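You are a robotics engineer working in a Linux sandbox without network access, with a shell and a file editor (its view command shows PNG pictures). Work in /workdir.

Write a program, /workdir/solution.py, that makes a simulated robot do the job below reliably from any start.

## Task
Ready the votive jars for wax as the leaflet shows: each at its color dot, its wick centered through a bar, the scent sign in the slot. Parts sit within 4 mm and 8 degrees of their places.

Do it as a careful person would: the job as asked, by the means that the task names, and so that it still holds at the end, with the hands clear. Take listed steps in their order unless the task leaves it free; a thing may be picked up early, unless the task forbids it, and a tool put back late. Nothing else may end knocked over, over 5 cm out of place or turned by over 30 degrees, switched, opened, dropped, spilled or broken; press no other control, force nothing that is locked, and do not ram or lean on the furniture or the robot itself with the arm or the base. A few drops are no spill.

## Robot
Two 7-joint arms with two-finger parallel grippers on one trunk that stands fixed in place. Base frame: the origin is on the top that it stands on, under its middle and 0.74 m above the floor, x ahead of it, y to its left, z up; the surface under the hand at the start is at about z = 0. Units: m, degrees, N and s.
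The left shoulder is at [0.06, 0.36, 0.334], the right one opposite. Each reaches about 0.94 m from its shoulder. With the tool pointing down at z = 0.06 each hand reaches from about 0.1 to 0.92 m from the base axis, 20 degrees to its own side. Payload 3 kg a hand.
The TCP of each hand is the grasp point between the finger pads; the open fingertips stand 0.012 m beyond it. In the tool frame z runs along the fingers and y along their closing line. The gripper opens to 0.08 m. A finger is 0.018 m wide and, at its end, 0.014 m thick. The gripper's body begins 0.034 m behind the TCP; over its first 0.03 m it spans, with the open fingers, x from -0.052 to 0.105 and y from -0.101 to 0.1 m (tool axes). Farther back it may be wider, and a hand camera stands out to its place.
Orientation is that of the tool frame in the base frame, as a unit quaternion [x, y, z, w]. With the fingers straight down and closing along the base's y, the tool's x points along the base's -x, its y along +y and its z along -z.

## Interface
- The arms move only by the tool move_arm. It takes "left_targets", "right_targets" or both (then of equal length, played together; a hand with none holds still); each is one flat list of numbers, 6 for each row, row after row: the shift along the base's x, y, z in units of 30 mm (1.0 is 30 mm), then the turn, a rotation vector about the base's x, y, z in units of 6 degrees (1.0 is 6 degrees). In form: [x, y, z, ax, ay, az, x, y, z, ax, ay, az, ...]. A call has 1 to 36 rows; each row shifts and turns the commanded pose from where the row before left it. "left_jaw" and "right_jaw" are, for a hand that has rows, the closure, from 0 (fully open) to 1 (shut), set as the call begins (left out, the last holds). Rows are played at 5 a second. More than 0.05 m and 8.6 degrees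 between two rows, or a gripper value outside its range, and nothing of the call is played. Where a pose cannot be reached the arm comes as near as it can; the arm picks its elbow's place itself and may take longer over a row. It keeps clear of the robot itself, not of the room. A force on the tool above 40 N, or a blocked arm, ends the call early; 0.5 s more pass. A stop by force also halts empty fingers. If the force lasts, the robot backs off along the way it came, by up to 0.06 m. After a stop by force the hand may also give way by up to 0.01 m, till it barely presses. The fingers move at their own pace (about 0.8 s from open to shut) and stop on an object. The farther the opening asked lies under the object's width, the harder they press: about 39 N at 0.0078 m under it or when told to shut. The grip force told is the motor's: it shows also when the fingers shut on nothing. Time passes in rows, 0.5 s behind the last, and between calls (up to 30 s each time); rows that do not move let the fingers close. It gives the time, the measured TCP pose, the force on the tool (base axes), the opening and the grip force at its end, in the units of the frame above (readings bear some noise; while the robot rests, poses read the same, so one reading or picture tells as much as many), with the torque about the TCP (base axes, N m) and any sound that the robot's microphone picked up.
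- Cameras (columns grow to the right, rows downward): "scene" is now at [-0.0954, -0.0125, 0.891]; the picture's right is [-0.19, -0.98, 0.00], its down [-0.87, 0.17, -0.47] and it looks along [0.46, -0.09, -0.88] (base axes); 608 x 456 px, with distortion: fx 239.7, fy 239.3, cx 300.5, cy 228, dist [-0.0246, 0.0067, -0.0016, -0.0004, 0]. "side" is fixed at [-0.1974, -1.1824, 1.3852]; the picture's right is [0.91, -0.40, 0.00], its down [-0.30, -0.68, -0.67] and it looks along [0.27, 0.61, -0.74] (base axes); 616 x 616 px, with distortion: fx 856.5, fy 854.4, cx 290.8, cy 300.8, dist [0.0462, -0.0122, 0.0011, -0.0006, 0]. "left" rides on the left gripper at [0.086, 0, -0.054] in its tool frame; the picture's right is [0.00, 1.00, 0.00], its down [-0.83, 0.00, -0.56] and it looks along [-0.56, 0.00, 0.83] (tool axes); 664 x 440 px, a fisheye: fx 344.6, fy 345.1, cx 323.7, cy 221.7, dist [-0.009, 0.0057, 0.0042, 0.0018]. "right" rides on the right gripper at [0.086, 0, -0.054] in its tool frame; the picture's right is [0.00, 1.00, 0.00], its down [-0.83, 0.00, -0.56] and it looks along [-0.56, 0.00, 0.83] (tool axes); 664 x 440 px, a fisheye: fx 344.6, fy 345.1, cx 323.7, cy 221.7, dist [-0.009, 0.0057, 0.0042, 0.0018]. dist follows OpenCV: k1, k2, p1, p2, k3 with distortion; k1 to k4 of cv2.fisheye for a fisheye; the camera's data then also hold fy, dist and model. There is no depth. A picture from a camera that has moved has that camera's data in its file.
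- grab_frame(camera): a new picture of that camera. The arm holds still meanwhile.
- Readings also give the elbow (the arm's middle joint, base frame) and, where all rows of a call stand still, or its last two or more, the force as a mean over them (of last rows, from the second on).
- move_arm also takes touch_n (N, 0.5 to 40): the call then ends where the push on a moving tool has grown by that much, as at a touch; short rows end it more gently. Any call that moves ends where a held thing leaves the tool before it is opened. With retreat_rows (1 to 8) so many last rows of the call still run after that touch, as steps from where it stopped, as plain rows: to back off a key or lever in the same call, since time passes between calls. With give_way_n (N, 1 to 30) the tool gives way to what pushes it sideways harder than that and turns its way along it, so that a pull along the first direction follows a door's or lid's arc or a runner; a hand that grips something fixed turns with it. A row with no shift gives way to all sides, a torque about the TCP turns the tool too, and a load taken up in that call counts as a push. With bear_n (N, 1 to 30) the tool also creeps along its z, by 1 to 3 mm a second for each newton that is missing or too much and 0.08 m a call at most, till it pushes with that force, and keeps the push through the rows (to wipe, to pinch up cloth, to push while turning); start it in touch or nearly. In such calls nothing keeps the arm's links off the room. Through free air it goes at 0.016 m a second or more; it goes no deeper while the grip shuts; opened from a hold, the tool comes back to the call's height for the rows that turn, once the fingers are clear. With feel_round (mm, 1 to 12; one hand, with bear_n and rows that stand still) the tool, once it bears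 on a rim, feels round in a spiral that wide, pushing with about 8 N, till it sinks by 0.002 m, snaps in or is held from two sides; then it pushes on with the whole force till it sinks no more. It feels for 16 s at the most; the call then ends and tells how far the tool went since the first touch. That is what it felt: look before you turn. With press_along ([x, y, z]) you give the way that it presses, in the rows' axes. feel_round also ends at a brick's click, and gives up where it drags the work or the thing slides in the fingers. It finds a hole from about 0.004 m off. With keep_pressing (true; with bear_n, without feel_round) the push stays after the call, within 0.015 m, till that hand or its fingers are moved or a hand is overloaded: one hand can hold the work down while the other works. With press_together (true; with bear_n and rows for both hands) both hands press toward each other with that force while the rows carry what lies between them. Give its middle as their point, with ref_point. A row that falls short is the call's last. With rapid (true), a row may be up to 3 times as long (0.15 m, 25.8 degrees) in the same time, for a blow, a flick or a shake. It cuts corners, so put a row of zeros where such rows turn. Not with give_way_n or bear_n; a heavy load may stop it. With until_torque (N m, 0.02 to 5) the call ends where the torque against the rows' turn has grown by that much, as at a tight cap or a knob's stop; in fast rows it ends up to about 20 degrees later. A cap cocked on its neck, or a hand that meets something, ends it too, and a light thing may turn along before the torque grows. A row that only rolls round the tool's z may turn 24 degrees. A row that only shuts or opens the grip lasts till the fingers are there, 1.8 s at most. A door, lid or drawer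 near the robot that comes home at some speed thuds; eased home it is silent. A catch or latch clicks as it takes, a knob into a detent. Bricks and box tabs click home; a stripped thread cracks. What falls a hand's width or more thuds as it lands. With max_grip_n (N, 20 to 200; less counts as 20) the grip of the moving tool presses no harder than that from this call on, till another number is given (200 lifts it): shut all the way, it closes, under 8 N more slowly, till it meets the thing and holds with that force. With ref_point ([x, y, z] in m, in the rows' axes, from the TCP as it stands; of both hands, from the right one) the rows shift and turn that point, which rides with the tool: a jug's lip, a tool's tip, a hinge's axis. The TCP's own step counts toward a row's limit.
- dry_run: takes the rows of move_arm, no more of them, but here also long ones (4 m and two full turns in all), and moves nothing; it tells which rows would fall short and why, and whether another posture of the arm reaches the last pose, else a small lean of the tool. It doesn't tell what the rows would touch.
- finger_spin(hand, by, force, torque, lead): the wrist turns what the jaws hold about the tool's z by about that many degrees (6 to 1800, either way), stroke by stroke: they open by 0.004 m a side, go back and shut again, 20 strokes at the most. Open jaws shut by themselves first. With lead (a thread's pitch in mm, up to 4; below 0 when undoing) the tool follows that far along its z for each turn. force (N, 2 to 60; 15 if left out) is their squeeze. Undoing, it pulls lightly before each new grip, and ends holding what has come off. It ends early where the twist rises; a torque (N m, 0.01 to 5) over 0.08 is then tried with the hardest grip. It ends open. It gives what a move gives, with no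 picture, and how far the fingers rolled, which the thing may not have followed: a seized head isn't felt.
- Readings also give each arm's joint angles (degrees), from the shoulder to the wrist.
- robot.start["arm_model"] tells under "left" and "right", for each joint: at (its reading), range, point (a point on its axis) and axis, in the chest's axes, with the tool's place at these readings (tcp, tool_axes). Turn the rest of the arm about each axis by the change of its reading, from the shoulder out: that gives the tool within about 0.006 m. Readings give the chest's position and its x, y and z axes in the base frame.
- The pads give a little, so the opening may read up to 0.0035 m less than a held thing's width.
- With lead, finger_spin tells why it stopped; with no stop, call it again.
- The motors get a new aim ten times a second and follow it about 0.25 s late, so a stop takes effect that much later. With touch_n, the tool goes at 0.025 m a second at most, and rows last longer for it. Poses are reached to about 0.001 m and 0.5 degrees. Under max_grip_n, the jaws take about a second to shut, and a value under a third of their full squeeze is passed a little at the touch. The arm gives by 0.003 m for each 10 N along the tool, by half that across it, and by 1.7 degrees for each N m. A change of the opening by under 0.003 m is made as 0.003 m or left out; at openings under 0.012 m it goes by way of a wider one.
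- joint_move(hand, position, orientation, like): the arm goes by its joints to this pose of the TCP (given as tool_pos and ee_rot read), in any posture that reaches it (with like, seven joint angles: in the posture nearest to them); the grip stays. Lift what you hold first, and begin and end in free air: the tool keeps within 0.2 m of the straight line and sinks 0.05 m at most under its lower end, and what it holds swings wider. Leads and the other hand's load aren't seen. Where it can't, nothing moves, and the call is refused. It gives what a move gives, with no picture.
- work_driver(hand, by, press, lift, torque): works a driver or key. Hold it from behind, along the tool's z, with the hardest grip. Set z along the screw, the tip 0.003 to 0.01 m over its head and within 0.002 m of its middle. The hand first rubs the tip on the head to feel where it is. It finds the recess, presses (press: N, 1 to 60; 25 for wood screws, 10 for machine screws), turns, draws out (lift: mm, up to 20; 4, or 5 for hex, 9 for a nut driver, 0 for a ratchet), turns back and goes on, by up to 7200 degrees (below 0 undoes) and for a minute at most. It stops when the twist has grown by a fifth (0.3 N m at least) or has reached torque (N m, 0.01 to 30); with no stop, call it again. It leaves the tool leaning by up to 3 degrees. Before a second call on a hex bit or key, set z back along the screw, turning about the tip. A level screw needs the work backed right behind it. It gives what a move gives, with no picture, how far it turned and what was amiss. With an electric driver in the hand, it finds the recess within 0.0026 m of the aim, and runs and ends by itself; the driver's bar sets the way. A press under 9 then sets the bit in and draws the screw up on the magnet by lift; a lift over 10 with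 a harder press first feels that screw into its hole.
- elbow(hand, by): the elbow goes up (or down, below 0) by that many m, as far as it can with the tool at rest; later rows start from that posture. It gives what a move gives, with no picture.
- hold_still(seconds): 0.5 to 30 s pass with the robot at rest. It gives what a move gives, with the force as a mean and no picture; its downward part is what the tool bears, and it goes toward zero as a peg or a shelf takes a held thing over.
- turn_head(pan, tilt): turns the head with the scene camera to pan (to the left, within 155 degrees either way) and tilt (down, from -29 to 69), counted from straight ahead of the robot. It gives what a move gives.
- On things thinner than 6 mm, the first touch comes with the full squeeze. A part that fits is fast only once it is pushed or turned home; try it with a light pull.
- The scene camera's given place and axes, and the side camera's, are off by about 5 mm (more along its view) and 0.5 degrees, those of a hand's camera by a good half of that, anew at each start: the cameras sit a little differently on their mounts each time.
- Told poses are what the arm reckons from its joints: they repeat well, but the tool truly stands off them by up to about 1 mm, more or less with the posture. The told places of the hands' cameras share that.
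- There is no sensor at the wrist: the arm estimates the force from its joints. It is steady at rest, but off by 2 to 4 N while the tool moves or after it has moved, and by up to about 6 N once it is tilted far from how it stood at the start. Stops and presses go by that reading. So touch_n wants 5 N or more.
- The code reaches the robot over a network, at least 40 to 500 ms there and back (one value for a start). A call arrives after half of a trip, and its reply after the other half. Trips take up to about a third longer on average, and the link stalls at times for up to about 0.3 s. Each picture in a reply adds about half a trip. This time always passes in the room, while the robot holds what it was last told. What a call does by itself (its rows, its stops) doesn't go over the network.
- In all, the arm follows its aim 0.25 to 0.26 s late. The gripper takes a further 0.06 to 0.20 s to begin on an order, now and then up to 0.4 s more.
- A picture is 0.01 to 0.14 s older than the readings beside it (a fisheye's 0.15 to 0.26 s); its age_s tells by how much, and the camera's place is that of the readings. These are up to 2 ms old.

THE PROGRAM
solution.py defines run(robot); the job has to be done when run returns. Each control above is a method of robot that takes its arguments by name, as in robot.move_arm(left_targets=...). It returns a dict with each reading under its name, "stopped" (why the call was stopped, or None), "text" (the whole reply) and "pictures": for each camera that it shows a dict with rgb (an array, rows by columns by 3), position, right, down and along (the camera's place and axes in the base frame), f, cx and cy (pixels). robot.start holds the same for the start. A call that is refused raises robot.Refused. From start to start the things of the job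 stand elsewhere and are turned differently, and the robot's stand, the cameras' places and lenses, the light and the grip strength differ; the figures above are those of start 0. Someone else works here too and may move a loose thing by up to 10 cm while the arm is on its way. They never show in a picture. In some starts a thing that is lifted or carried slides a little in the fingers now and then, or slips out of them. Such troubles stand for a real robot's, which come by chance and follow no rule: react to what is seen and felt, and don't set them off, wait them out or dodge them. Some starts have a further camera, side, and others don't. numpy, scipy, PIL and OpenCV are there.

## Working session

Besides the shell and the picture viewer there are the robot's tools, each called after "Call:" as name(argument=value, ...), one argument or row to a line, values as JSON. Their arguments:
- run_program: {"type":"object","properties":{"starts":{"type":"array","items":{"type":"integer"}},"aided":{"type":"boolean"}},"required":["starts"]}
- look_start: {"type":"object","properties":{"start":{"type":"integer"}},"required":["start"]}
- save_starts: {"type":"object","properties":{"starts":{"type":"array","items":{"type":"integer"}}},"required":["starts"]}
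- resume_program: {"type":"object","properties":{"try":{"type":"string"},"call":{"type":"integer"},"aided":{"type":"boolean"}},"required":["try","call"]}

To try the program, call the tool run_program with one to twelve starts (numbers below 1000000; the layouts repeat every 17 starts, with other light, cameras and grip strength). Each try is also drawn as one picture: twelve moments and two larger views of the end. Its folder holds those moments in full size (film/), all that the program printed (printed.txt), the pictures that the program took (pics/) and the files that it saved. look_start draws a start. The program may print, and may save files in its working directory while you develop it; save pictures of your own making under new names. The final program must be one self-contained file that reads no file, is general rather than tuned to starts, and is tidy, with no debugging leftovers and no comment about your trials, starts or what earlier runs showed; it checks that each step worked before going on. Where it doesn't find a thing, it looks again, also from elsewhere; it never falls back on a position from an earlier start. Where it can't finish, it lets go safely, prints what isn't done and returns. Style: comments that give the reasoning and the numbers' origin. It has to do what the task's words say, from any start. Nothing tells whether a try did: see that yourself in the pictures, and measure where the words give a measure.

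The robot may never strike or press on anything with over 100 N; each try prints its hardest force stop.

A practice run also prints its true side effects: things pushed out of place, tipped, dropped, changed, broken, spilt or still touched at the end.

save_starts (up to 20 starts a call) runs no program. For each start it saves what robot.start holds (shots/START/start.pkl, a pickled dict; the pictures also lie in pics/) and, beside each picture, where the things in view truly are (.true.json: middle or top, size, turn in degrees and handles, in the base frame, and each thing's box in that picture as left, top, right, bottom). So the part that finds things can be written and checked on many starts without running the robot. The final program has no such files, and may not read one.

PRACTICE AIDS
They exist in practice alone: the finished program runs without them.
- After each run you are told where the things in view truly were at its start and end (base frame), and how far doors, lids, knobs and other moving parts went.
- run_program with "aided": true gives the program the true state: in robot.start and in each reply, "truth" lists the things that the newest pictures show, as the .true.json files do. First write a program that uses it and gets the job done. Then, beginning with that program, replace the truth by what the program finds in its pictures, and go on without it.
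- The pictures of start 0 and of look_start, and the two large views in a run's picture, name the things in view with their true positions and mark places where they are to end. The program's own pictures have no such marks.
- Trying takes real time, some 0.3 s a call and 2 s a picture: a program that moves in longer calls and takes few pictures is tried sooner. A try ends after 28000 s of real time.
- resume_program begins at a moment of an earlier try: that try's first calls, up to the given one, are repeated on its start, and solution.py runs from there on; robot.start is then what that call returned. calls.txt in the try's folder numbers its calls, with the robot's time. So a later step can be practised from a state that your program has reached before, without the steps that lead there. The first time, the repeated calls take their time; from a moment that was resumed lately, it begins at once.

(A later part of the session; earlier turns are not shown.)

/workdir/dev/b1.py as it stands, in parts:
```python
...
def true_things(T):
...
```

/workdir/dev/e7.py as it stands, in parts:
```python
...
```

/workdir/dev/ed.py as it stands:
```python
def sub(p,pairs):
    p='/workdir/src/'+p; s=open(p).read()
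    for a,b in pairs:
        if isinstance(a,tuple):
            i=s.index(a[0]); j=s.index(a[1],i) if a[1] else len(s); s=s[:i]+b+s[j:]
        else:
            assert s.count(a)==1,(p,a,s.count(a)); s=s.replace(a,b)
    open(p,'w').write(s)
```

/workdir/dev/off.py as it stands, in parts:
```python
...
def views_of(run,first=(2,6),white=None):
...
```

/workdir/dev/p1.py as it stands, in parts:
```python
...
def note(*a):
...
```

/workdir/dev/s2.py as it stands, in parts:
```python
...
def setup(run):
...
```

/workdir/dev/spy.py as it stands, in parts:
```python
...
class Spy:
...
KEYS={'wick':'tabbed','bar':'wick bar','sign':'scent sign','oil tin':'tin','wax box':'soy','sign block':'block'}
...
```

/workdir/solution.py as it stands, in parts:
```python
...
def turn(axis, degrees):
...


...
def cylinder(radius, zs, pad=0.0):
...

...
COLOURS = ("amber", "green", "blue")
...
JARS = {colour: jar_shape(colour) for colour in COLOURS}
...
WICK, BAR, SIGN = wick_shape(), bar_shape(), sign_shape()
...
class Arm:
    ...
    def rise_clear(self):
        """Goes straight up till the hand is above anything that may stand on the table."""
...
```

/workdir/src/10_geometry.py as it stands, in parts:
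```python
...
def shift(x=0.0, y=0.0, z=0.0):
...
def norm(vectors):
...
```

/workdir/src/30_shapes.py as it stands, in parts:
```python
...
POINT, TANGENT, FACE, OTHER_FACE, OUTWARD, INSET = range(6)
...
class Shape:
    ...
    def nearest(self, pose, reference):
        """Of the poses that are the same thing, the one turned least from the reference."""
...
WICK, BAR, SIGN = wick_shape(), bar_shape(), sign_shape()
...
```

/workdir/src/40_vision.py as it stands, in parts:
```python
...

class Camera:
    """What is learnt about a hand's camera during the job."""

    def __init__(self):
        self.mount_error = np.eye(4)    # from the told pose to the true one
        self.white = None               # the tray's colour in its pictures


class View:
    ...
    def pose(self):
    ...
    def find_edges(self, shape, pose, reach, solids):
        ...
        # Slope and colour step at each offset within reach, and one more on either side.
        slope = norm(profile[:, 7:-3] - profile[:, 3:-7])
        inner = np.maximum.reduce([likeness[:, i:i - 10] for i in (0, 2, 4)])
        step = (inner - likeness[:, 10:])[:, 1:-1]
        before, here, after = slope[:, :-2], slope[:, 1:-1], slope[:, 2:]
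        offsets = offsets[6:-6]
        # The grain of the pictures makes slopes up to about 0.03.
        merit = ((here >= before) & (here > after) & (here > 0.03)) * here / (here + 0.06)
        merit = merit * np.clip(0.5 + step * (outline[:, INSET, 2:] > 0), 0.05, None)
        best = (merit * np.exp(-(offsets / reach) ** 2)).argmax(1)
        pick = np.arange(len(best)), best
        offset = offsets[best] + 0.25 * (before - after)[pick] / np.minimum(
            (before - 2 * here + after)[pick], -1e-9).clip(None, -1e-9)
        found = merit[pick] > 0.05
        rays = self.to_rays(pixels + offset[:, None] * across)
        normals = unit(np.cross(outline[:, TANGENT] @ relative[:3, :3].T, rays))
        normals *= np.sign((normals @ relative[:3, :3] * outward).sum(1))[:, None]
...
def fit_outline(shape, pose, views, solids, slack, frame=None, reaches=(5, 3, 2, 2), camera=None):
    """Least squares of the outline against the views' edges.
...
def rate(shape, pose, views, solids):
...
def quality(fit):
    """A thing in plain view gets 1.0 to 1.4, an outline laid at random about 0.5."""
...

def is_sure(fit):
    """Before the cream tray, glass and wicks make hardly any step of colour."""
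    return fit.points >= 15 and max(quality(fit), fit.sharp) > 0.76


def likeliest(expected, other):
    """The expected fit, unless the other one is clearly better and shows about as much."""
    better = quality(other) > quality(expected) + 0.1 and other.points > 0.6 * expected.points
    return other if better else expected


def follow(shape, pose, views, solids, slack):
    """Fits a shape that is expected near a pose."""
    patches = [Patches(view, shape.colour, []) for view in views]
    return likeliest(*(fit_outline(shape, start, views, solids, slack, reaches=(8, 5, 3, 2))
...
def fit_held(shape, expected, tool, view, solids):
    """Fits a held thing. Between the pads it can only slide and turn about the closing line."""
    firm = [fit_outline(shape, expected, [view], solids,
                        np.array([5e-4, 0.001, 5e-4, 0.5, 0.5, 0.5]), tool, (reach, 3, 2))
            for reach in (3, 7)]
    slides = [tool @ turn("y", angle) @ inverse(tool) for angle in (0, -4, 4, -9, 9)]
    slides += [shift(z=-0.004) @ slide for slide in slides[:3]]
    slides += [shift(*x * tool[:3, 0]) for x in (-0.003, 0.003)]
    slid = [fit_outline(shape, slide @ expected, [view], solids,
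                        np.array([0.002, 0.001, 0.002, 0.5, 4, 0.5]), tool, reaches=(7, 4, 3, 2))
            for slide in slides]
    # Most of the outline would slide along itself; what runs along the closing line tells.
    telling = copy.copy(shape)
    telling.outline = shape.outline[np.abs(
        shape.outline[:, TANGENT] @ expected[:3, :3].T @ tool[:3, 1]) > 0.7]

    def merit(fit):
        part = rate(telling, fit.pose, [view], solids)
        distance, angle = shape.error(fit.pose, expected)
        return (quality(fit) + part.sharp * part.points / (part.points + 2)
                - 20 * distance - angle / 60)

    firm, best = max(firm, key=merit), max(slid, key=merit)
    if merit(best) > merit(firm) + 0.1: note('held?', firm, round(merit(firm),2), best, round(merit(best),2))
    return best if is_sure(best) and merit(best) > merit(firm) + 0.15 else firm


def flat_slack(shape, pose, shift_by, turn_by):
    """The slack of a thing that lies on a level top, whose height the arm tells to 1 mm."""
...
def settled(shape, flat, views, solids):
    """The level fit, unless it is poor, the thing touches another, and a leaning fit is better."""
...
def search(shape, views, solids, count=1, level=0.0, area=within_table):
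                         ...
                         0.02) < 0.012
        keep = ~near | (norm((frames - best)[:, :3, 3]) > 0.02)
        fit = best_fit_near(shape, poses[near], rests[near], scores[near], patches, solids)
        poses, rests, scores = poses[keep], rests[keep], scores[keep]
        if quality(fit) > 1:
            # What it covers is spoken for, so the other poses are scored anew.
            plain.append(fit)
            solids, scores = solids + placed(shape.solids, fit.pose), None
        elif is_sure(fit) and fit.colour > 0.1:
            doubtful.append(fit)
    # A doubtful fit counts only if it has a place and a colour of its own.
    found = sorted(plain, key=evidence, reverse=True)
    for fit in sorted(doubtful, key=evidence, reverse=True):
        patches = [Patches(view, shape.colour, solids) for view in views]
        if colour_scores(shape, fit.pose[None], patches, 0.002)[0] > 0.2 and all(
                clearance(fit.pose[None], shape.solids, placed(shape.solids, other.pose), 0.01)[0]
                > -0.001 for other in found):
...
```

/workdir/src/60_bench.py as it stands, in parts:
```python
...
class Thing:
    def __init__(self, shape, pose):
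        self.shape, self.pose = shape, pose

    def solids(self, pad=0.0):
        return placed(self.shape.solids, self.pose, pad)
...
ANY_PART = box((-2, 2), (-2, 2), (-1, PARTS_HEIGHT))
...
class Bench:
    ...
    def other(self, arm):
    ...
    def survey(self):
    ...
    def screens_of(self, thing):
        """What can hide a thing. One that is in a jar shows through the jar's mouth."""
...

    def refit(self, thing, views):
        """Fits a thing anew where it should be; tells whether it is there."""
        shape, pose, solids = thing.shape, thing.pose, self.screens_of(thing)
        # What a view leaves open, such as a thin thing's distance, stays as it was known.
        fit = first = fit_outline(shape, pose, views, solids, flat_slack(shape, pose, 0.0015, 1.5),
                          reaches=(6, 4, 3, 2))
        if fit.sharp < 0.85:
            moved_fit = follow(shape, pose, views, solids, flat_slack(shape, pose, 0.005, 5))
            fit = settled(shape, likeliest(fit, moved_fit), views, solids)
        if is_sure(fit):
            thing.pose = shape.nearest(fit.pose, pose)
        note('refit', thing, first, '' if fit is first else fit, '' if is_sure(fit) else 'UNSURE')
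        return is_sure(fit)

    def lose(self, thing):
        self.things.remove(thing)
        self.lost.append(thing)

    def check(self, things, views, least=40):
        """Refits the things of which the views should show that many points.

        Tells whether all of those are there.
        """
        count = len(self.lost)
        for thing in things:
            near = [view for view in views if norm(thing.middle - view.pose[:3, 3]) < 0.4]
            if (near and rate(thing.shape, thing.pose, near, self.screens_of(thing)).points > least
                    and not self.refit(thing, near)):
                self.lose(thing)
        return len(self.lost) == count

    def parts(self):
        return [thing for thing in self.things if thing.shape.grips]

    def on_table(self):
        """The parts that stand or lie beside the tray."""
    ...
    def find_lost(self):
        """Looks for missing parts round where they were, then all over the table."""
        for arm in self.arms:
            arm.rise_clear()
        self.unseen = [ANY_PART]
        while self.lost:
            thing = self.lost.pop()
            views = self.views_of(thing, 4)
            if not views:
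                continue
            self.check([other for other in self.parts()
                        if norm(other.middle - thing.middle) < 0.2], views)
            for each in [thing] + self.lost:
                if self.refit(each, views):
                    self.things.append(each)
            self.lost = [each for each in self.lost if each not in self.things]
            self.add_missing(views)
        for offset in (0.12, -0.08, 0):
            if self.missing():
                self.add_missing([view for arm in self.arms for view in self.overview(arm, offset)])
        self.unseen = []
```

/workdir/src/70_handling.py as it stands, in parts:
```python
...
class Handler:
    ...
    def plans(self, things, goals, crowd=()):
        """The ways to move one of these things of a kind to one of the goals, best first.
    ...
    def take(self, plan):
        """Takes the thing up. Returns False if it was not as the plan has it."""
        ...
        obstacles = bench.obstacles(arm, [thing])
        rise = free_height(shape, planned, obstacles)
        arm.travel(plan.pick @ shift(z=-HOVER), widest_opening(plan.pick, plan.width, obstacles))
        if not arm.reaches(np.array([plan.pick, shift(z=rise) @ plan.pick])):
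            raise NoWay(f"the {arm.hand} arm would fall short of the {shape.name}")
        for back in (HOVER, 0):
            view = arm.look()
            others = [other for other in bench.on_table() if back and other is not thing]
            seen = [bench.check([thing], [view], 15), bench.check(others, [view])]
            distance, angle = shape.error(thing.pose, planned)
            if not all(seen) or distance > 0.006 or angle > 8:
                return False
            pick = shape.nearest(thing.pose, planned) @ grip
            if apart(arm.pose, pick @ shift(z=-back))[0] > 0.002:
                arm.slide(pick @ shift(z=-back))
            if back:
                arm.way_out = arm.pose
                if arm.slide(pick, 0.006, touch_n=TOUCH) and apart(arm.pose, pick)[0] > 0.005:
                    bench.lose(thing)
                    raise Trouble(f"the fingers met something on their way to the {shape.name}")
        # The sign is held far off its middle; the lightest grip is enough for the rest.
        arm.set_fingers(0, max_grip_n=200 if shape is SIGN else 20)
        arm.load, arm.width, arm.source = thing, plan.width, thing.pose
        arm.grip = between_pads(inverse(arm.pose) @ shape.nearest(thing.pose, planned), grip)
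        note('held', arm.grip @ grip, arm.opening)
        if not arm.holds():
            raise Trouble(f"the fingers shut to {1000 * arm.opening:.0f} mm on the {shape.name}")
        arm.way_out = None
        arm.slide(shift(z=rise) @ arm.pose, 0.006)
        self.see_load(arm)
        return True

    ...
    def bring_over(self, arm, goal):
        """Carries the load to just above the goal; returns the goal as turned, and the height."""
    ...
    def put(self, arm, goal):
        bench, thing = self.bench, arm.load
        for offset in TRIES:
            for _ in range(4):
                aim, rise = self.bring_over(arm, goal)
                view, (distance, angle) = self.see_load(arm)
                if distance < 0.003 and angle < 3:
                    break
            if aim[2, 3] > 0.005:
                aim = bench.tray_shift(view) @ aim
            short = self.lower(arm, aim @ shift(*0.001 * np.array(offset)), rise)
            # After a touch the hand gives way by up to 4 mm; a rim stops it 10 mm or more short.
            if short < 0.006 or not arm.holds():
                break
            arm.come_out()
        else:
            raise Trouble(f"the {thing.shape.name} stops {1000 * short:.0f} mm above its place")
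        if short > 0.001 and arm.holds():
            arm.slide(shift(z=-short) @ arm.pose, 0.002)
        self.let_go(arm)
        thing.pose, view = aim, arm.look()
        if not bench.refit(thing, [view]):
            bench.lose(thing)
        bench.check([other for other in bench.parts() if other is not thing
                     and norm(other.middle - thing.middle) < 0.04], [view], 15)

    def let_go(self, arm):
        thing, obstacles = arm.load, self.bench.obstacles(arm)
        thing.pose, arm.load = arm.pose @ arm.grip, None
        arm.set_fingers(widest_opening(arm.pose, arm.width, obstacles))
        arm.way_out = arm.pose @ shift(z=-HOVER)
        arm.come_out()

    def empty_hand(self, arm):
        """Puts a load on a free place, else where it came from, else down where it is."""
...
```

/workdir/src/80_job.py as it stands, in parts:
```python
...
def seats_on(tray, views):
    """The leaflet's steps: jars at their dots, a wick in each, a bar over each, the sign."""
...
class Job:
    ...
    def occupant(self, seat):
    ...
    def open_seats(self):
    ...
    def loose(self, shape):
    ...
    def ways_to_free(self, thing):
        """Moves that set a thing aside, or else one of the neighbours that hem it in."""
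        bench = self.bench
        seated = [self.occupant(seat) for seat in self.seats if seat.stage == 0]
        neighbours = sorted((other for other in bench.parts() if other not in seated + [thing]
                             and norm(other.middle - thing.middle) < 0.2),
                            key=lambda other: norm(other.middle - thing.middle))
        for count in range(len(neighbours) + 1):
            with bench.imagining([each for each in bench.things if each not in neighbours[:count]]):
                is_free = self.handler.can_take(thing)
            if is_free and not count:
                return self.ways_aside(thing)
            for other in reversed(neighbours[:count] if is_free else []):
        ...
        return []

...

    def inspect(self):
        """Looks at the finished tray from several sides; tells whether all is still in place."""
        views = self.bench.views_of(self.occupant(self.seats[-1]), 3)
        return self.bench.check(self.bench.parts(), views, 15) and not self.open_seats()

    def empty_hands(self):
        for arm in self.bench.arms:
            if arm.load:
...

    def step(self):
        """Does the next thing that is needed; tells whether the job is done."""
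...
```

View /workdir/v/m.png

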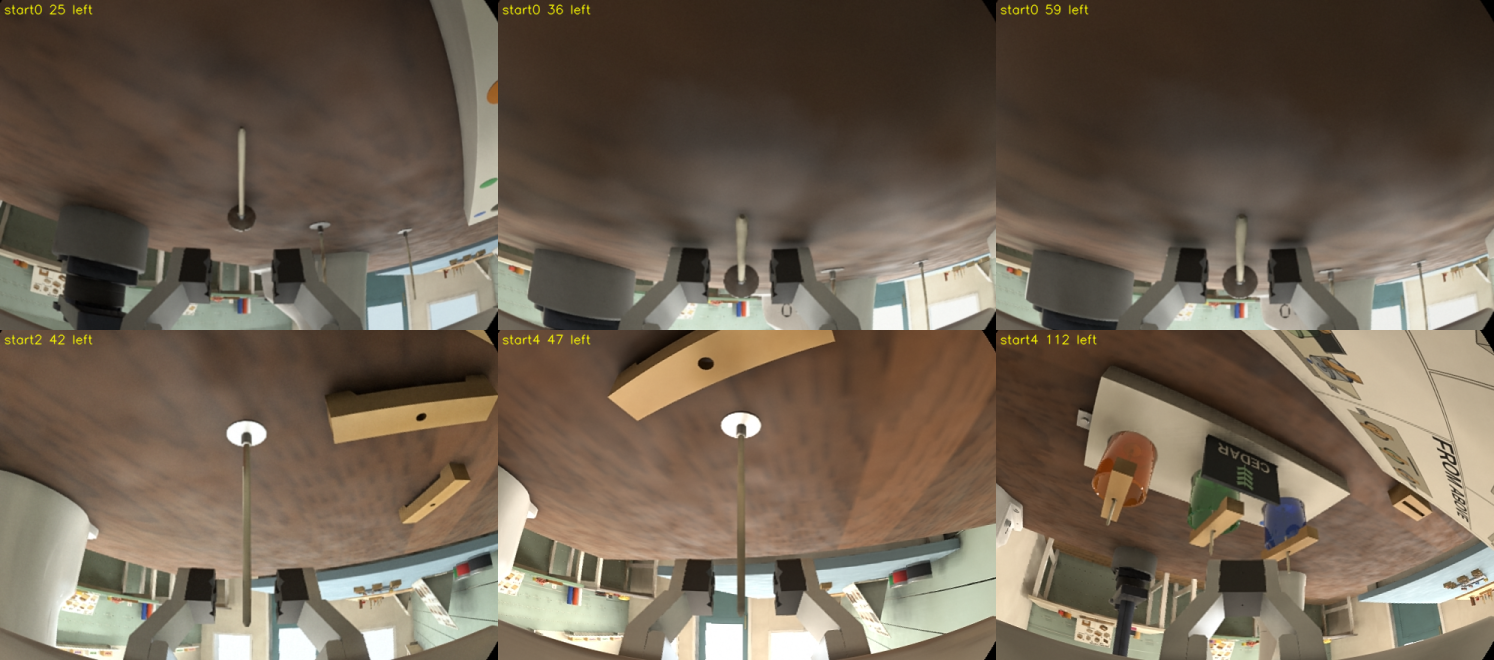

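```bash
cd /workdir/dev; python3 - <<'E'
from ed import sub
sub('40_vision.py',[("        merit = merit * np.clip(0.5 + step * (outline[:, INSET, 2:] > 0), 0.05, None)","        merit = merit * np.clip(0.5 + step * (outline[:, INSET, 2:] > 0), FLOOR, None)"),
("class Camera:","FLOOR=0.05\nclass Camera:")])
E
cat > b4.py <<'E'
from b1 import *
import off
res={}
for run in sys.argv[1:]:
    b,vs,use,T=setup(run); cams={v.hand:v.camera for v in vs}
    L=pickle.load(open(f'/workdir/runs/{run}/log.pkl','rb'))
    allv,_=views_of(run,first=(0,8)); rng=np.random.default_rng(0)
    for v in allv[14:110]:
        v.camera=cams[v.hand]; th=true_things(v.r['truth']); b.things=b.things[:2]+th
        for t in th:
            if norm(t.middle-v.pose[:3,3])>0.4 or t.shape is SIGN: continue
            if t.shape is not WICK and rng.random()>.3: continue
            so=b.screens_of(t); where='tray' if t.pose[2,3]>.005 else 'table'
            a=rng.uniform(0,6.3); d=shift(*(0.012 if where=='tray' else rng.uniform(.015,.08))*np.array([np.cos(a),np.sin(a)]))
            for F in (0.05,0.25):
                off.FLOOR=F
                for kind,p in (('in',t.pose),('out',d@t.pose)):
                    f=fit_outline(t.shape,p,[v],so,flat_slack(t.shape,p,0.0015,1.5),reaches=(6,4,3,2))
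                    if f.points>15: res.setdefault((t.shape.name.split()[-1],where,kind,F),[]).append([f.sharp,max(f.sharp,quality(f)),norm((f.pose-p)[:2,3])*1000])
    del allv
for k in sorted(res):
    a=np.array(res[k]); q=(1,5,25,50) if k[2]=='in' else (50,75,95,99); print(k,len(a),'sharp',np.percentile(a[:,0],q).round(2),'q',np.percentile(a[:,1],q).round(2),'move',np.percentile(a[:,2],(50,95)).round(1))
E
OMP_NUM_THREADS=1 python3 b4.py 014_start2 014_start4 013_start0 013_start10
```

```text
('bar', 'table', 'in', 0.05) 47 sharp [0.62 0.9  0.93 0.97] q [1.05 1.18 1.27 1.37] move [1.2 2.3]
('bar', 'table', 'in', 0.25) 47 sharp [0.62 0.9  0.93 0.97] q [1.06 1.18 1.27 1.37] move [1.2 2.3]
('bar', 'table', 'out', 0.05) 48 sharp [0.19 0.31 0.55 0.63] q [0.22 0.36 0.57 0.79] move [1.4 3.4]
('bar', 'table', 'out', 0.25) 48 sharp [0.19 0.35 0.59 0.67] q [0.21 0.41 0.62 0.81] move [1.4 3.5]
('bar', 'tray', 'in', 0.05) 23 sharp [0.87 0.89 0.97 1.  ] q [1.2  1.37 1.45 1.47] move [0.6 1.8]
('bar', 'tray', 'in', 0.25) 23 sharp [0.87 0.89 0.97 1.  ] q [1.23 1.37 1.45 1.47] move [0.6 1.8]
('bar', 'tray', 'out', 0.05) 25 sharp [0.24 0.47 0.59 0.61] q [0.4  0.67 0.79 0.83] move [1.1 2.1]
('bar', 'tray', 'out', 0.25) 25 sharp [0.25 0.49 0.56 0.59] q [0.4  0.67 0.79 0.83] move [1.2 2. ]
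('jar', 'table', 'in', 0.05) 14 sharp [0.88 0.9  0.95 0.97] q [1.28 1.28 1.35 1.37] move [1.2 2.7]
('jar', 'table', 'in', 0.25) 14 sharp [0.88 0.9  0.95 0.97] q [1.28 1.28 1.35 1.37] move [1.2 2.7]
('jar', 'table', 'out', 0.05) 13 sharp [0.08 0.14 0.22 0.22] q [0.13 0.21 0.34 0.36] move [0.9 1.7]
('jar', 'table', 'out', 0.25) 13 sharp [0.08 0.15 0.19 0.22] q [0.13 0.21 0.32 0.33] move [0.9 1.7]
('jar', 'tray', 'in', 0.05) 76 sharp [0.6  0.76 0.88 0.92] q [0.82 0.89 1.02 1.12] move [0.9 1.8]
('jar', 'tray', 'in', 0.25) 76 sharp [0.6  0.76 0.88 0.92] q [0.86 0.91 1.02 1.12] move [0.9 1.8]
('jar', 'tray', 'out', 0.05) 74 sharp [0.24 0.3  0.46 0.57] q [0.39 0.47 0.67 0.9 ] move [0.9 2.4]
('jar', 'tray', 'out', 0.25) 74 sharp [0.26 0.32 0.46 0.57] q [0.39 0.48 0.68 0.9 ] move [0.9 2.7]
('wick', 'table', 'in', 0.05) 98 sharp [0.65 0.79 0.9  0.95] q [0.65 0.91 1.25 1.35] move [1.1 1.9]
('wick', 'table', 'in', 0.25) 98 sharp [0.78 0.83 0.91 0.95] q [0.85 1.03 1.25 1.35] move [1.1 1.9]
('wick', 'table', 'out', 0.05) 96 sharp [0.09 0.14 0.28 0.36] q [0.09 0.15 0.33 0.39] move [1.1 2.2]
('wick', 'table', 'out', 0.25) 96 sharp [0.09 0.15 0.27 0.34] q [0.09 0.15 0.32 0.37] move [1.1 2.3]
('wick', 'tray', 'in', 0.05) 127 sharp [0.59 0.66 0.87 0.94] q [0.61 0.76 1.11 1.27] move [1.  1.8]
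('wick', 'tray', 'in', 0.25) 127 sharp [0.6  0.78 0.89 0.96] q [0.74 0.85 1.16 1.28] move [1.  1.8]
('wick', 'tray', 'out', 0.05) 125 sharp [0.27 0.39 0.87 0.95] q [0.28 0.41 1.11 1.31] move [1.  2.5]
('wick', 'tray', 'out', 0.25) 125 sharp [0.32 0.46 0.88 0.95] q [0.32 0.53 1.11 1.32] move [1.1 2.7]
```

```bash
cd /workdir/dev; python3 - <<'E'
from ed import sub
sub('40_vision.py',[("FLOOR, None)","0.25, None)"),("FLOOR=0.05\n",""),
(("def is_sure(fit):","def likeliest"),'''def is_sure(fit):
    """Before the cream tray, glass and wicks make hardly any step of colour.

    The fewer points show, the better they have to fit.
    """
    return fit.points > 3 and max(quality(fit), fit.sharp) > 0.74 + 1 / (fit.points + 1)


def is_gone(fit):
    """Stray edges meet up to a third of the outline of a thing that isn't there."""
    return fit.sharp < 0.4


'''),
("elif is_sure(fit) and fit.colour > 0.1:","elif is_sure(fit) and fit.colour > 0.1 and fit.points >= 15:"),
("return best if is_sure(best) and merit","return best if is_sure(best) and best.points >= 15 and merit"),
])
sub('60_bench.py',[
("        self.shape, self.pose = shape, pose\n","        self.shape, self.pose = shape, pose\n        self.is_vouched = False     # seen just now from several sides\n"),
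(("    def refit(self","    def parts("),'''    def refit(self, thing, views):
        """Fits a thing anew where it should be, and keeps the pose if the fit is sure."""
        shape, pose, solids = thing.shape, thing.pose, self.screens_of(thing)
        # What a view leaves open, such as a thin thing's distance, stays as it was known.
        fit = first = fit_outline(shape, pose, views, solids, flat_slack(shape, pose, 0.0015, 1.5),
                                  reaches=(6, 4, 3, 2))
        if fit.sharp < 0.85:
            moved_fit = follow(shape, pose, views, solids, flat_slack(shape, pose, 0.005, 5))
            moved_fit = settled(shape, likeliest(fit, moved_fit), views, solids)
            fit = moved_fit if quality(moved_fit) > 0.95 else fit
        if is_sure(fit):
            thing.pose = shape.nearest(fit.pose, pose)
        note('refit', thing, first, '' if fit is first else fit, '' if is_sure(fit) else 'GONE' if is_gone(fit) else 'UNSURE')
        return fit

    def lose(self, thing):
        self.things.remove(thing)
        self.lost.append(thing)

    def check(self, things, views, strict=False):
        """Refits the things that the views should show; tells whether none of them is lost.

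        A thing is lost if it is plainly gone or, with strict, if there is any doubt.
        """
        count = len(self.lost)
        for thing in things:
            near = [view for view in views if norm(thing.middle - view.pose[:3, 3]) < 0.45]
            shows = near and rate(thing.shape, thing.pose, near, self.screens_of(thing)).points > 20
            if strict or shows:
                fit = self.refit(thing, near or views)
                if not is_sure(fit) and (strict or is_gone(fit)):
                    self.lose(thing)
        return len(self.lost) == count

'''),
('''                if self.refit(each, views):
                    self.things.append(each)
''','''                each.is_vouched = is_sure(self.refit(each, views))
                if each.is_vouched:
                    self.things.append(each)
'''),
])
sub('70_handling.py',[
("            seen = [bench.check([thing], [view], 15), bench.check(others, [view])]\n",
 "            seen = [bench.check([thing], [view], strict=back and not thing.is_vouched),\n                    bench.check(others, [view])]\n"),
("        arm.load, arm.width, arm.source = thing, plan.width, thing.pose\n","        arm.load, arm.width, arm.source = thing, plan.width, thing.pose\n        thing.is_vouched = False\n"),
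(("        if not bench.refit(thing, [view]):","    def let_go"),'''        bench.check([thing], [view], strict=True)
        bench.check([other for other in bench.parts() if other is not thing
                     and norm(other.middle - thing.middle) < 0.04], [view])

'''),
])
sub('80_job.py',[(("    def inspect(self","    def empty_hands"),'''    def inspect(self):
        """Looks at the finished tray from several sides; tells whether all is still in place."""
        views = self.bench.views_of(self.occupant(self.seats[-1]), 3)
        doubted = [thing for thing in self.bench.parts() if not thing.is_vouched]
        return bool(views) and self.bench.check(doubted, views, strict=True) and not self.open_seats()

''')])
E
cd ..; sed 's/ cpu[0-9]*//' runs/014_start4/notes.txt | cut -c1-140 | awk '/held thing left/{f=1} f' | grep -v "refit.*s0.[89].*n[0-9]* *$\|refit.*s1.00\|tray\|down.*None\|] load\|] held " | head -40; awk '/plan sign/{f=1} f' runs/014_start2/notes.txt | sed 's/ cpu[0-9]*//' | cut -c1-140 | head -16
```

```text
[350 p73 548s] TROUBLE the left hand ended 159 mm and 4 degrees off its goal (stopped in row 7 (left hand): the held thing left the tool; th
[368 p77 575s] refit bar err[-10.5 23.3 -2. ] y-32.2 t0/90 s0.20c-0.08n156 s0.44c0.13n222 UNSURE
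[368 p77 575s] found bar err[ 0.9 0.3 -0.2] y-0.3 t90/90 s0.86c0.73n278
[368 p77 575s] plan bar 5.57 left [ 0.323 -0.2155 0.0165 -152.2902 15.0231 0.0381] -> [ 0.22 -0.2668 0.009 ]
[389 p81 618s] down [ 0.3 -0.1 -0.3] stopped in row 4 (left hand): the force on the too [-0.8, -0.2, -1.4]
[393 p82 623s] plan bar 5.31 left [ 0.2565 -0.2602 0.0169 179.9262 -14.9981 0.0031] -> [0.1536 0.1286 0.042 ]
[409 p85 657s] TROUBLE the left hand ended 29 mm and 8 degrees off its goal (stopped in row 32 (left hand): the held thing left the tool; th
[428 p89 684s] refit bar err[-67.5 2.7 -9. ] y13.8 t90/90 s0.02c-0.01n193 s0.14c0.01n204 UNSURE
[428 p89 684s] found bar err[0.5 1.2 0. ] y-0.3 t90/90 s0.95c0.80n281
[428 p89 684s] plan bar 8.01 right [ 0.1972 0.0922 0.0159 -158.3866 30.1316 0.1016] -> [0.3464 0.2886 0.042 ]
[451 p93 729s] down [0.2 0.1 0.4] stopped in row 3 (right hand): the force on the to [0.1, -1.5, 1.1]
[455 p94 733s] plan bar 3.23 left [ 0.3333 0.277  0.0595 -134.3843 75.0065 0.0098] -> [0.44 0.3222 0. ]
[477 p98 772s] down [ 0. -0. 0.3] stopped in row 3 (left hand): the force on the too [-2.1, 2.1, 0.4]
[481 p99 776s] plan bar 1.11 left [ 0.4624 0.346 0.0195 44.739 30.0007 -0.0008] -> [ 0.3496 -0.0192 0.068 ]
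[503 p103 813s] down [ 0.5 -0.4 -0.4] stopped in row 3 (left hand): the force on the too [-1.7, 2.0, 0.4]
[507 p104 817s] plan sign 2.3 left [ 0.4623 -0.2602 0.072 -88.1123 0.2221 0.3785] -> [ 0.4079 -0.0192 0.01 ]
[529 p108 849s] down [0.2 1.2 0.3] stopped in row 6 (left hand): the force on the too [0.1, -1.8, -0.5]
[545 p112 874s] refit wick err[-0.2 0.5 -1.1] t0/0 s0.76c0.21n51 
[545 p112 874s] refit wick err[ 0.2 0.9 -0.6] t0/0 s0.49c0.23n41 UNSURE
[573 p119 913s] refit wick err[-0.3 -0.4 -1.4] t0/0 s0.79c0.52n29 
[573 p119 913s] END []
[334 p70 504s] plan sign 2.44 right [ 0.5126 -0.3637 0.0727 83.4748 14.8459 0.2457] -> [ 0.4069 -0.1206 0.01 ]
[339 p71 509s] refit sign err[-0.9 -0.4 0.2] y-0.2 t0/0 s0.94c1.00n52 
[342 p72 513s] refit sign err[-0.9 -0.4 0.4] y-0.3 t0/0 s0.92c1.00n52 
[343 p72 516s] held [-0.3 0. 0.1 0. 0.4 0. ] 0.0042
[346 p73 519s] load sign err[-1.6 -0.3 -0.3] y-0.2 t0/1 s0.97c0.87n38 [-0.5 0. 0.1 0. -0. -0.2] 0.0042
[350 p74 524s] load sign err[-0.8 0.2 0.2] y0.3 t0/1 s1.00c1.00n38 [-0.1 -0. 0.1 -0. 0. 0. ] 0.0042
[350 p74 524s] tray s0.98c0.82n53 [-0.2 0.8 0.8]
[351 p74 526s] down [ 0.6 -1.2 21.6] None [-0.6, -0.2, 1.0]
[352 p74 527s] down [-0. -1.9 18. ] None [-1.7, 1.0, 1.8]
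[353 p74 529s] down [ 0.1 -2.4 11.1] None [-1.1, -1.4, 2.1]
[354 p74 530s] down [-0. 0.7 10.7] None [-0.2, -4.0, 2.9]
[355 p74 531s] down [-0.4 2.8 3.4] None [-2.4, 1.2, 1.8]
[356 p74 533s] down [ 1.1 1.6 -0.5] stopped in row 6 (right hand): the force on the to [-1.4, 1.0, 1.8]
[360 p75 537s] refit sign err[-0.2 -0.3 -0. ] y-0.1 t0/0 s0.98c0.86n52 
[372 p78 549s] refit amber jar err[-0.5 -0.1 1.5] t0/0 s0.86c0.23n162 
[372 p78 549s] refit green jar err[-1.1 0.3 1.6] t0/0 s0.85c0.34n207 
```

```bash
cd /workdir/dev; python3 - <<'E'
from ed import sub
sub('60_bench.py',[
("        A thing is lost if it is plainly gone or, with strict, if there is any doubt.\n","        A thing is lost if it is plainly gone. With strict, any doubt is enough, unless\n        it has just been seen from several sides.\n"),
("            if strict or shows:\n","            must_show = strict and not thing.is_vouched\n            if shows or must_show:\n"),
("(strict or is_gone(fit))","(must_show or is_gone(fit))"),
])
sub('70_handling.py',[("strict=back and not thing.is_vouched),\n                    bench.check(others","strict=back > 0), bench.check(others"),
("        thing.is_vouched = False\n","        for each in bench.things:\n            each.is_vouched = False\n")])
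sub('80_job.py',[(("        views = self.bench.views_of(self.occupant","    def empty_hands"),'''        bench = self.bench
        views = bench.views_of(self.occupant(self.seats[-1]), 3)
        return bool(views) and bench.check(bench.parts(), views, strict=True) and not self.open_seats()

''')])
E
cat > e8.py <<'E'


def drop(job,shape,pose,tag):
    b,h=job.bench,job.handler
    things=[t for t in job.loose(shape) if t in b.on_table()]
    for plan in h.plans(things,[pose])[:5]:
        try:
            if not h.take(plan): b.find_lost(); return
        except NoWay: continue
        h.bring_over(plan.arm,pose); h.empty_hand.__func__  # noqa
        t=plan.arm.load; h.let_go(plan.arm); t.pose=shift(z=-t.pose[2,3])@t.pose; b.things.remove(t)
        for a in b.arms: a.rise_clear()
        b.unseen=[ANY_PART]; n=len(SPY.log); b.views_of(t,4); b.unseen=[]
        DROPS.append(dict(tag=tag,first=n,last=len(SPY.log),shape=shape.name,pose=t.pose,things=[(x.shape.name,x.pose) for x in b.things],cams={a.hand:(a.camera.mount_error,a.camera.white) for a in b.arms}))
        key=KEYS.get(shape.name,shape.name.split()[0]); T=min([x for x in SPY.truth if key in x['name']] or [None],key=lambda x:x and norm(t.middle-x['centre']))
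        note('DROP',tag,T)
        if T: b.shut_off.append(cylinder(0.05,(0,T['foot_top_z'][1])).at(shift(*T['centre'][:2])))
        return
    note('DROP none',tag)
DROPS=[]
def scenario(job):
    b=job.bench; job.seats=seats_on(*b.survey()); T=b.tray.pose; y=T[1,3]
    def at(x,y,z,yaw=0,tilt=0,about=0): return T@shift(x,y,z)@turn('z',about)@turn('y',tilt)@turn('z',yaw)
    A,G,B=[JARS[c] for c in COLOURS]
    if y<-0.1:
        for _ in range(3): job.step()
        L=[(WICK,at(0.008,0.1,0.06,0,20,90),'wick in jar'),(WICK,at(-0.04,0.05,0.05,0,20,-90),'wick tray front'),(WICK,at(0.05,-0.05,0.06,0,25,200),'wick tray back'),
           (BAR,at(0.0,-0.115,0.1,30,10),'bar on jar'),(BAR,at(0.02,0.01,0.11,20,35),'bar into jar'),(BAR,at(-0.06,-0.03,0.05,20),'bar tray edge'),(SIGN,at(0.05,0.09,0.07,90),'sign tray')]
    else:
        L=[(A,at(0.014,0.1,0.04),'jar half recess'),(G,at(-0.056,0,0.04),'jar tray edge'),(B,at(0.03,-0.05,0.05,0,15),'jar tray top'),
           (WICK,at(0.04,-0.12,0.05,0,25,180),'wick bare tray'),(WICK,at(-0.05,-0.13,0.05,0,10,0),'wick edge'),(WICK,at(-0.03,0.21,0.06),'wick table'),
           (BAR,at(0.05,0.04,0.06,80),'bar tray'),(BAR,at(0.0,-0.16,0.06,80),'bar end'),(SIGN,at(-0.1,0.1,0.05,90),'sign table')]
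    for shape,pose,tag in L:
        try: drop(job,shape,pose,tag)
        except Trouble as e:
            note('TROUBLE',tag,e)
            for a in b.arms:
                if a.load: t=a.load; job.handler.let_go(a); b.things.remove(t)
def run(robot):
    global SPY,JOB
    np.set_printoptions(suppress=True,linewidth=200)
    SPY=Spy(robot); JOB=job=Job(SPY)
    try: scenario(job)
    finally:
        open('notes.txt','w').write('\n'.join(NOTES)+'\n')
        pickle.dump(SPY.log,open('log.pkl','wb')); pickle.dump(DROPS,open('drops.pkl','wb'))
E
sed -i 's/; h.empty_hand.__func__  # noqa//' e8.py; cd ..; cat src/*.py dev/spy.py dev/e7.py dev/e8.py > solution.py; python3 -c "import solution"
```

```text
(no output)
```

Call:
run_program(
  starts=[19,20],
  aided=true,
)

```text
start 19: the program ran to its end; ended at 488 s after 341 calls; force stops 0; side effects: none; picture: runs/015_start19/film.png
truly, at the start (base frame, m): amber votive jar middle [0.186, -0.054, 0.031], turned 157.0 degrees; tabbed wick middle [0.301, -0.397, 0.045], turned -78.0 degrees; wick bar middle [0.387, -0.343, 0.007], turned 148.0 degrees; green votive jar middle [0.314, 0.146, 0.031], turned -28.0 degrees; tabbed wick middle [0.262, -0.275, 0.045], turned -93.0 degrees; wick bar middle [0.384, -0.405, 0.007], turned -8.0 degrees; blue votive jar middle [0.223, 0.276, 0.031], turned 103.0 degrees; tabbed wick middle [0.337, -0.509, 0.045], turned -98.0 degrees; wick bar middle [0.407, -0.526, 0.007], turned 62.0 degrees; scent sign middle [0.509, -0.395, 0.038], turned -96.0 degrees; leaflet middle [0.644, -0.032, 0.133], turned -91.0 degrees; sign block middle [0.509, -0.395, 0.013], turned -96.0 degrees; scent oil tin middle [0.699, -0.62, 0.055], turned 0.0 degrees
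truly, at the end (base frame, m): amber votive jar middle [0.348, -0.019, 0.041], turned 157.0 degrees; tabbed wick middle [0.348, -0.189, 0.028], turned -66.0 degrees; wick bar middle [0.387, -0.343, 0.007], turned 148.0 degrees; green votive jar middle [0.348, -0.12, 0.041], turned -29.0 degrees; tabbed wick middle [0.236, -0.063, 0.006], turned -94.0 degrees; wick bar middle [0.349, -0.239, 0.075], turned 10.0 degrees; blue votive jar middle [0.349, -0.221, 0.041], turned 72.0 degrees; tabbed wick middle [0.338, -0.033, 0.062], turned -71.0 degrees; wick bar middle [0.334, -0.062, 0.029], turned 8.0 degrees; scent sign middle [0.386, -0.015, 0.051], turned -91.0 degrees; leaflet middle [0.644, -0.032, 0.133], turned -91.0 degrees; sign block middle [0.509, -0.396, 0.013], turned -96.0 degrees

start 20: the program ran to its end; ended at 475 s after 347 calls; force stops 0; side effects: none; picture: runs/015_start20/film.png
truly, at the start (base frame, m): amber votive jar middle [0.2, 0.231, 0.031], turned 97.0 degrees; tabbed wick middle [0.266, -0.172, 0.045], turned -83.0 degrees; wick bar middle [0.348, -0.226, 0.007], turned 19.0 degrees; green votive jar middle [0.535, 0.245, 0.031], turned 94.0 degrees; tabbed wick middle [0.21, -0.3, 0.045], turned -118.0 degrees; wick bar middle [0.354, -0.309, 0.007], turned 13.0 degrees; blue votive jar middle [0.438, 0.325, 0.031], turned 43.0 degrees; tabbed wick middle [0.263, -0.235, 0.045], turned -86.0 degrees; wick bar middle [0.467, -0.413, 0.007], turned -9.0 degrees; scent sign middle [0.458, -0.292, 0.038], turned -70.0 degrees; sign block middle [0.458, -0.292, 0.013], turned -70.0 degrees; leaflet middle [0.625, -0.106, 0.133], turned -96.0 degrees; scent oil tin middle [0.699, -0.52, 0.055], turned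 0.0 degrees; soy wax box middle [0.689, 0.48, 0.07], turned -84.0 degrees
truly, at the end (base frame, m): amber votive jar middle [0.346, 0.079, 0.047], turned 104.0 degrees; tabbed wick middle [0.386, -0.142, 0.067], turned -62.0 degrees; wick bar middle [0.348, -0.226, 0.007], turned 19.0 degrees; green votive jar middle [0.205, -0.031, 0.027], turned 97.0 degrees; tabbed wick middle [0.319, 0.19, 0.045], turned -112.0 degrees; wick bar middle [0.396, 0.018, 0.029], turned 55.0 degrees; blue votive jar middle [0.378, -0.075, 0.053], turned 69.0 degrees; tabbed wick middle [0.243, -0.146, 0.006], turned -91.0 degrees; wick bar middle [0.467, -0.413, 0.007], turned -9.0 degrees; scent sign middle [0.272, 0.083, 0.014], turned -90.0 degrees; leaflet middle [0.625, -0.106, 0.133], turned -96.0 degrees; sign block middle [0.458, -0.293, 0.013], turned -70.0 degrees
```

```bash
cd /workdir; ls; wc -l src/*.py dev/*.py; cat dev/build.sh; ls runs | tail -30
```

```text
dev
pics
runs
shots
solution.py
src
src_v1
src_v2
start0
v
   184 src/10_geometry.py
   150 src/20_robot_shape.py
   234 src/30_shapes.py
   457 src/40_vision.py
   269 src/50_arm.py
   306 src/60_bench.py
   277 src/70_handling.py
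   203 src/80_job.py
    29 dev/b1.py
    31 dev/b2.py
    14 dev/b3.py
    22 dev/b4.py
    22 dev/c1.py
    34 dev/e1.py
    29 dev/e2.py
    65 dev/e3.py
    47 dev/e4.py
    45 dev/e5.py
    10 dev/e6.py
    22 dev/e7.py
    46 dev/e8.py
     8 dev/ed.py
    18 dev/h1.py
     5 dev/logm.py
     7 dev/logm2.py
    13 dev/mont.py
    33 dev/off.py
    27 dev/p1.py
    15 dev/p2.py
    13 dev/p3.py
     8 dev/p4.py
    34 dev/s1.py
    33 dev/s2.py
    25 dev/s3.py
    18 dev/s4.py
    20 dev/s5.py
    12 dev/s6.py
    30 dev/spy.py
    10 dev/sum.py
     7 dev/t1.py
    41 dev/t2.py
    47 dev/t3.py
    18 dev/t4.py
    14 dev/t5.py
    24 dev/t6.py
    12 dev/t7.py
    13 dev/t8.py
    52 dev/vis0.py
    11 dev/w1.py
    16 dev/w2.py
    43 dev/xlib.py
  3123 total
#!/bin/bash
cd /workdir; cat src/*.py dev/spy.py dev/e7.py > solution.py; python3 -c "import solution"
004_start4
005_start3
006_start13
007_start0
008_start1
008_start10
008_start11
008_start12
008_start13
008_start14
008_start5
008_start7
008_start9
009_start0
009_start14
010_start2
011_start2
012_start2
012_start3
012_start4
013_start0
013_start10
013_start2
013_start3
013_start4
014_start0
014_start2
014_start4
015_start19
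015_start20
```

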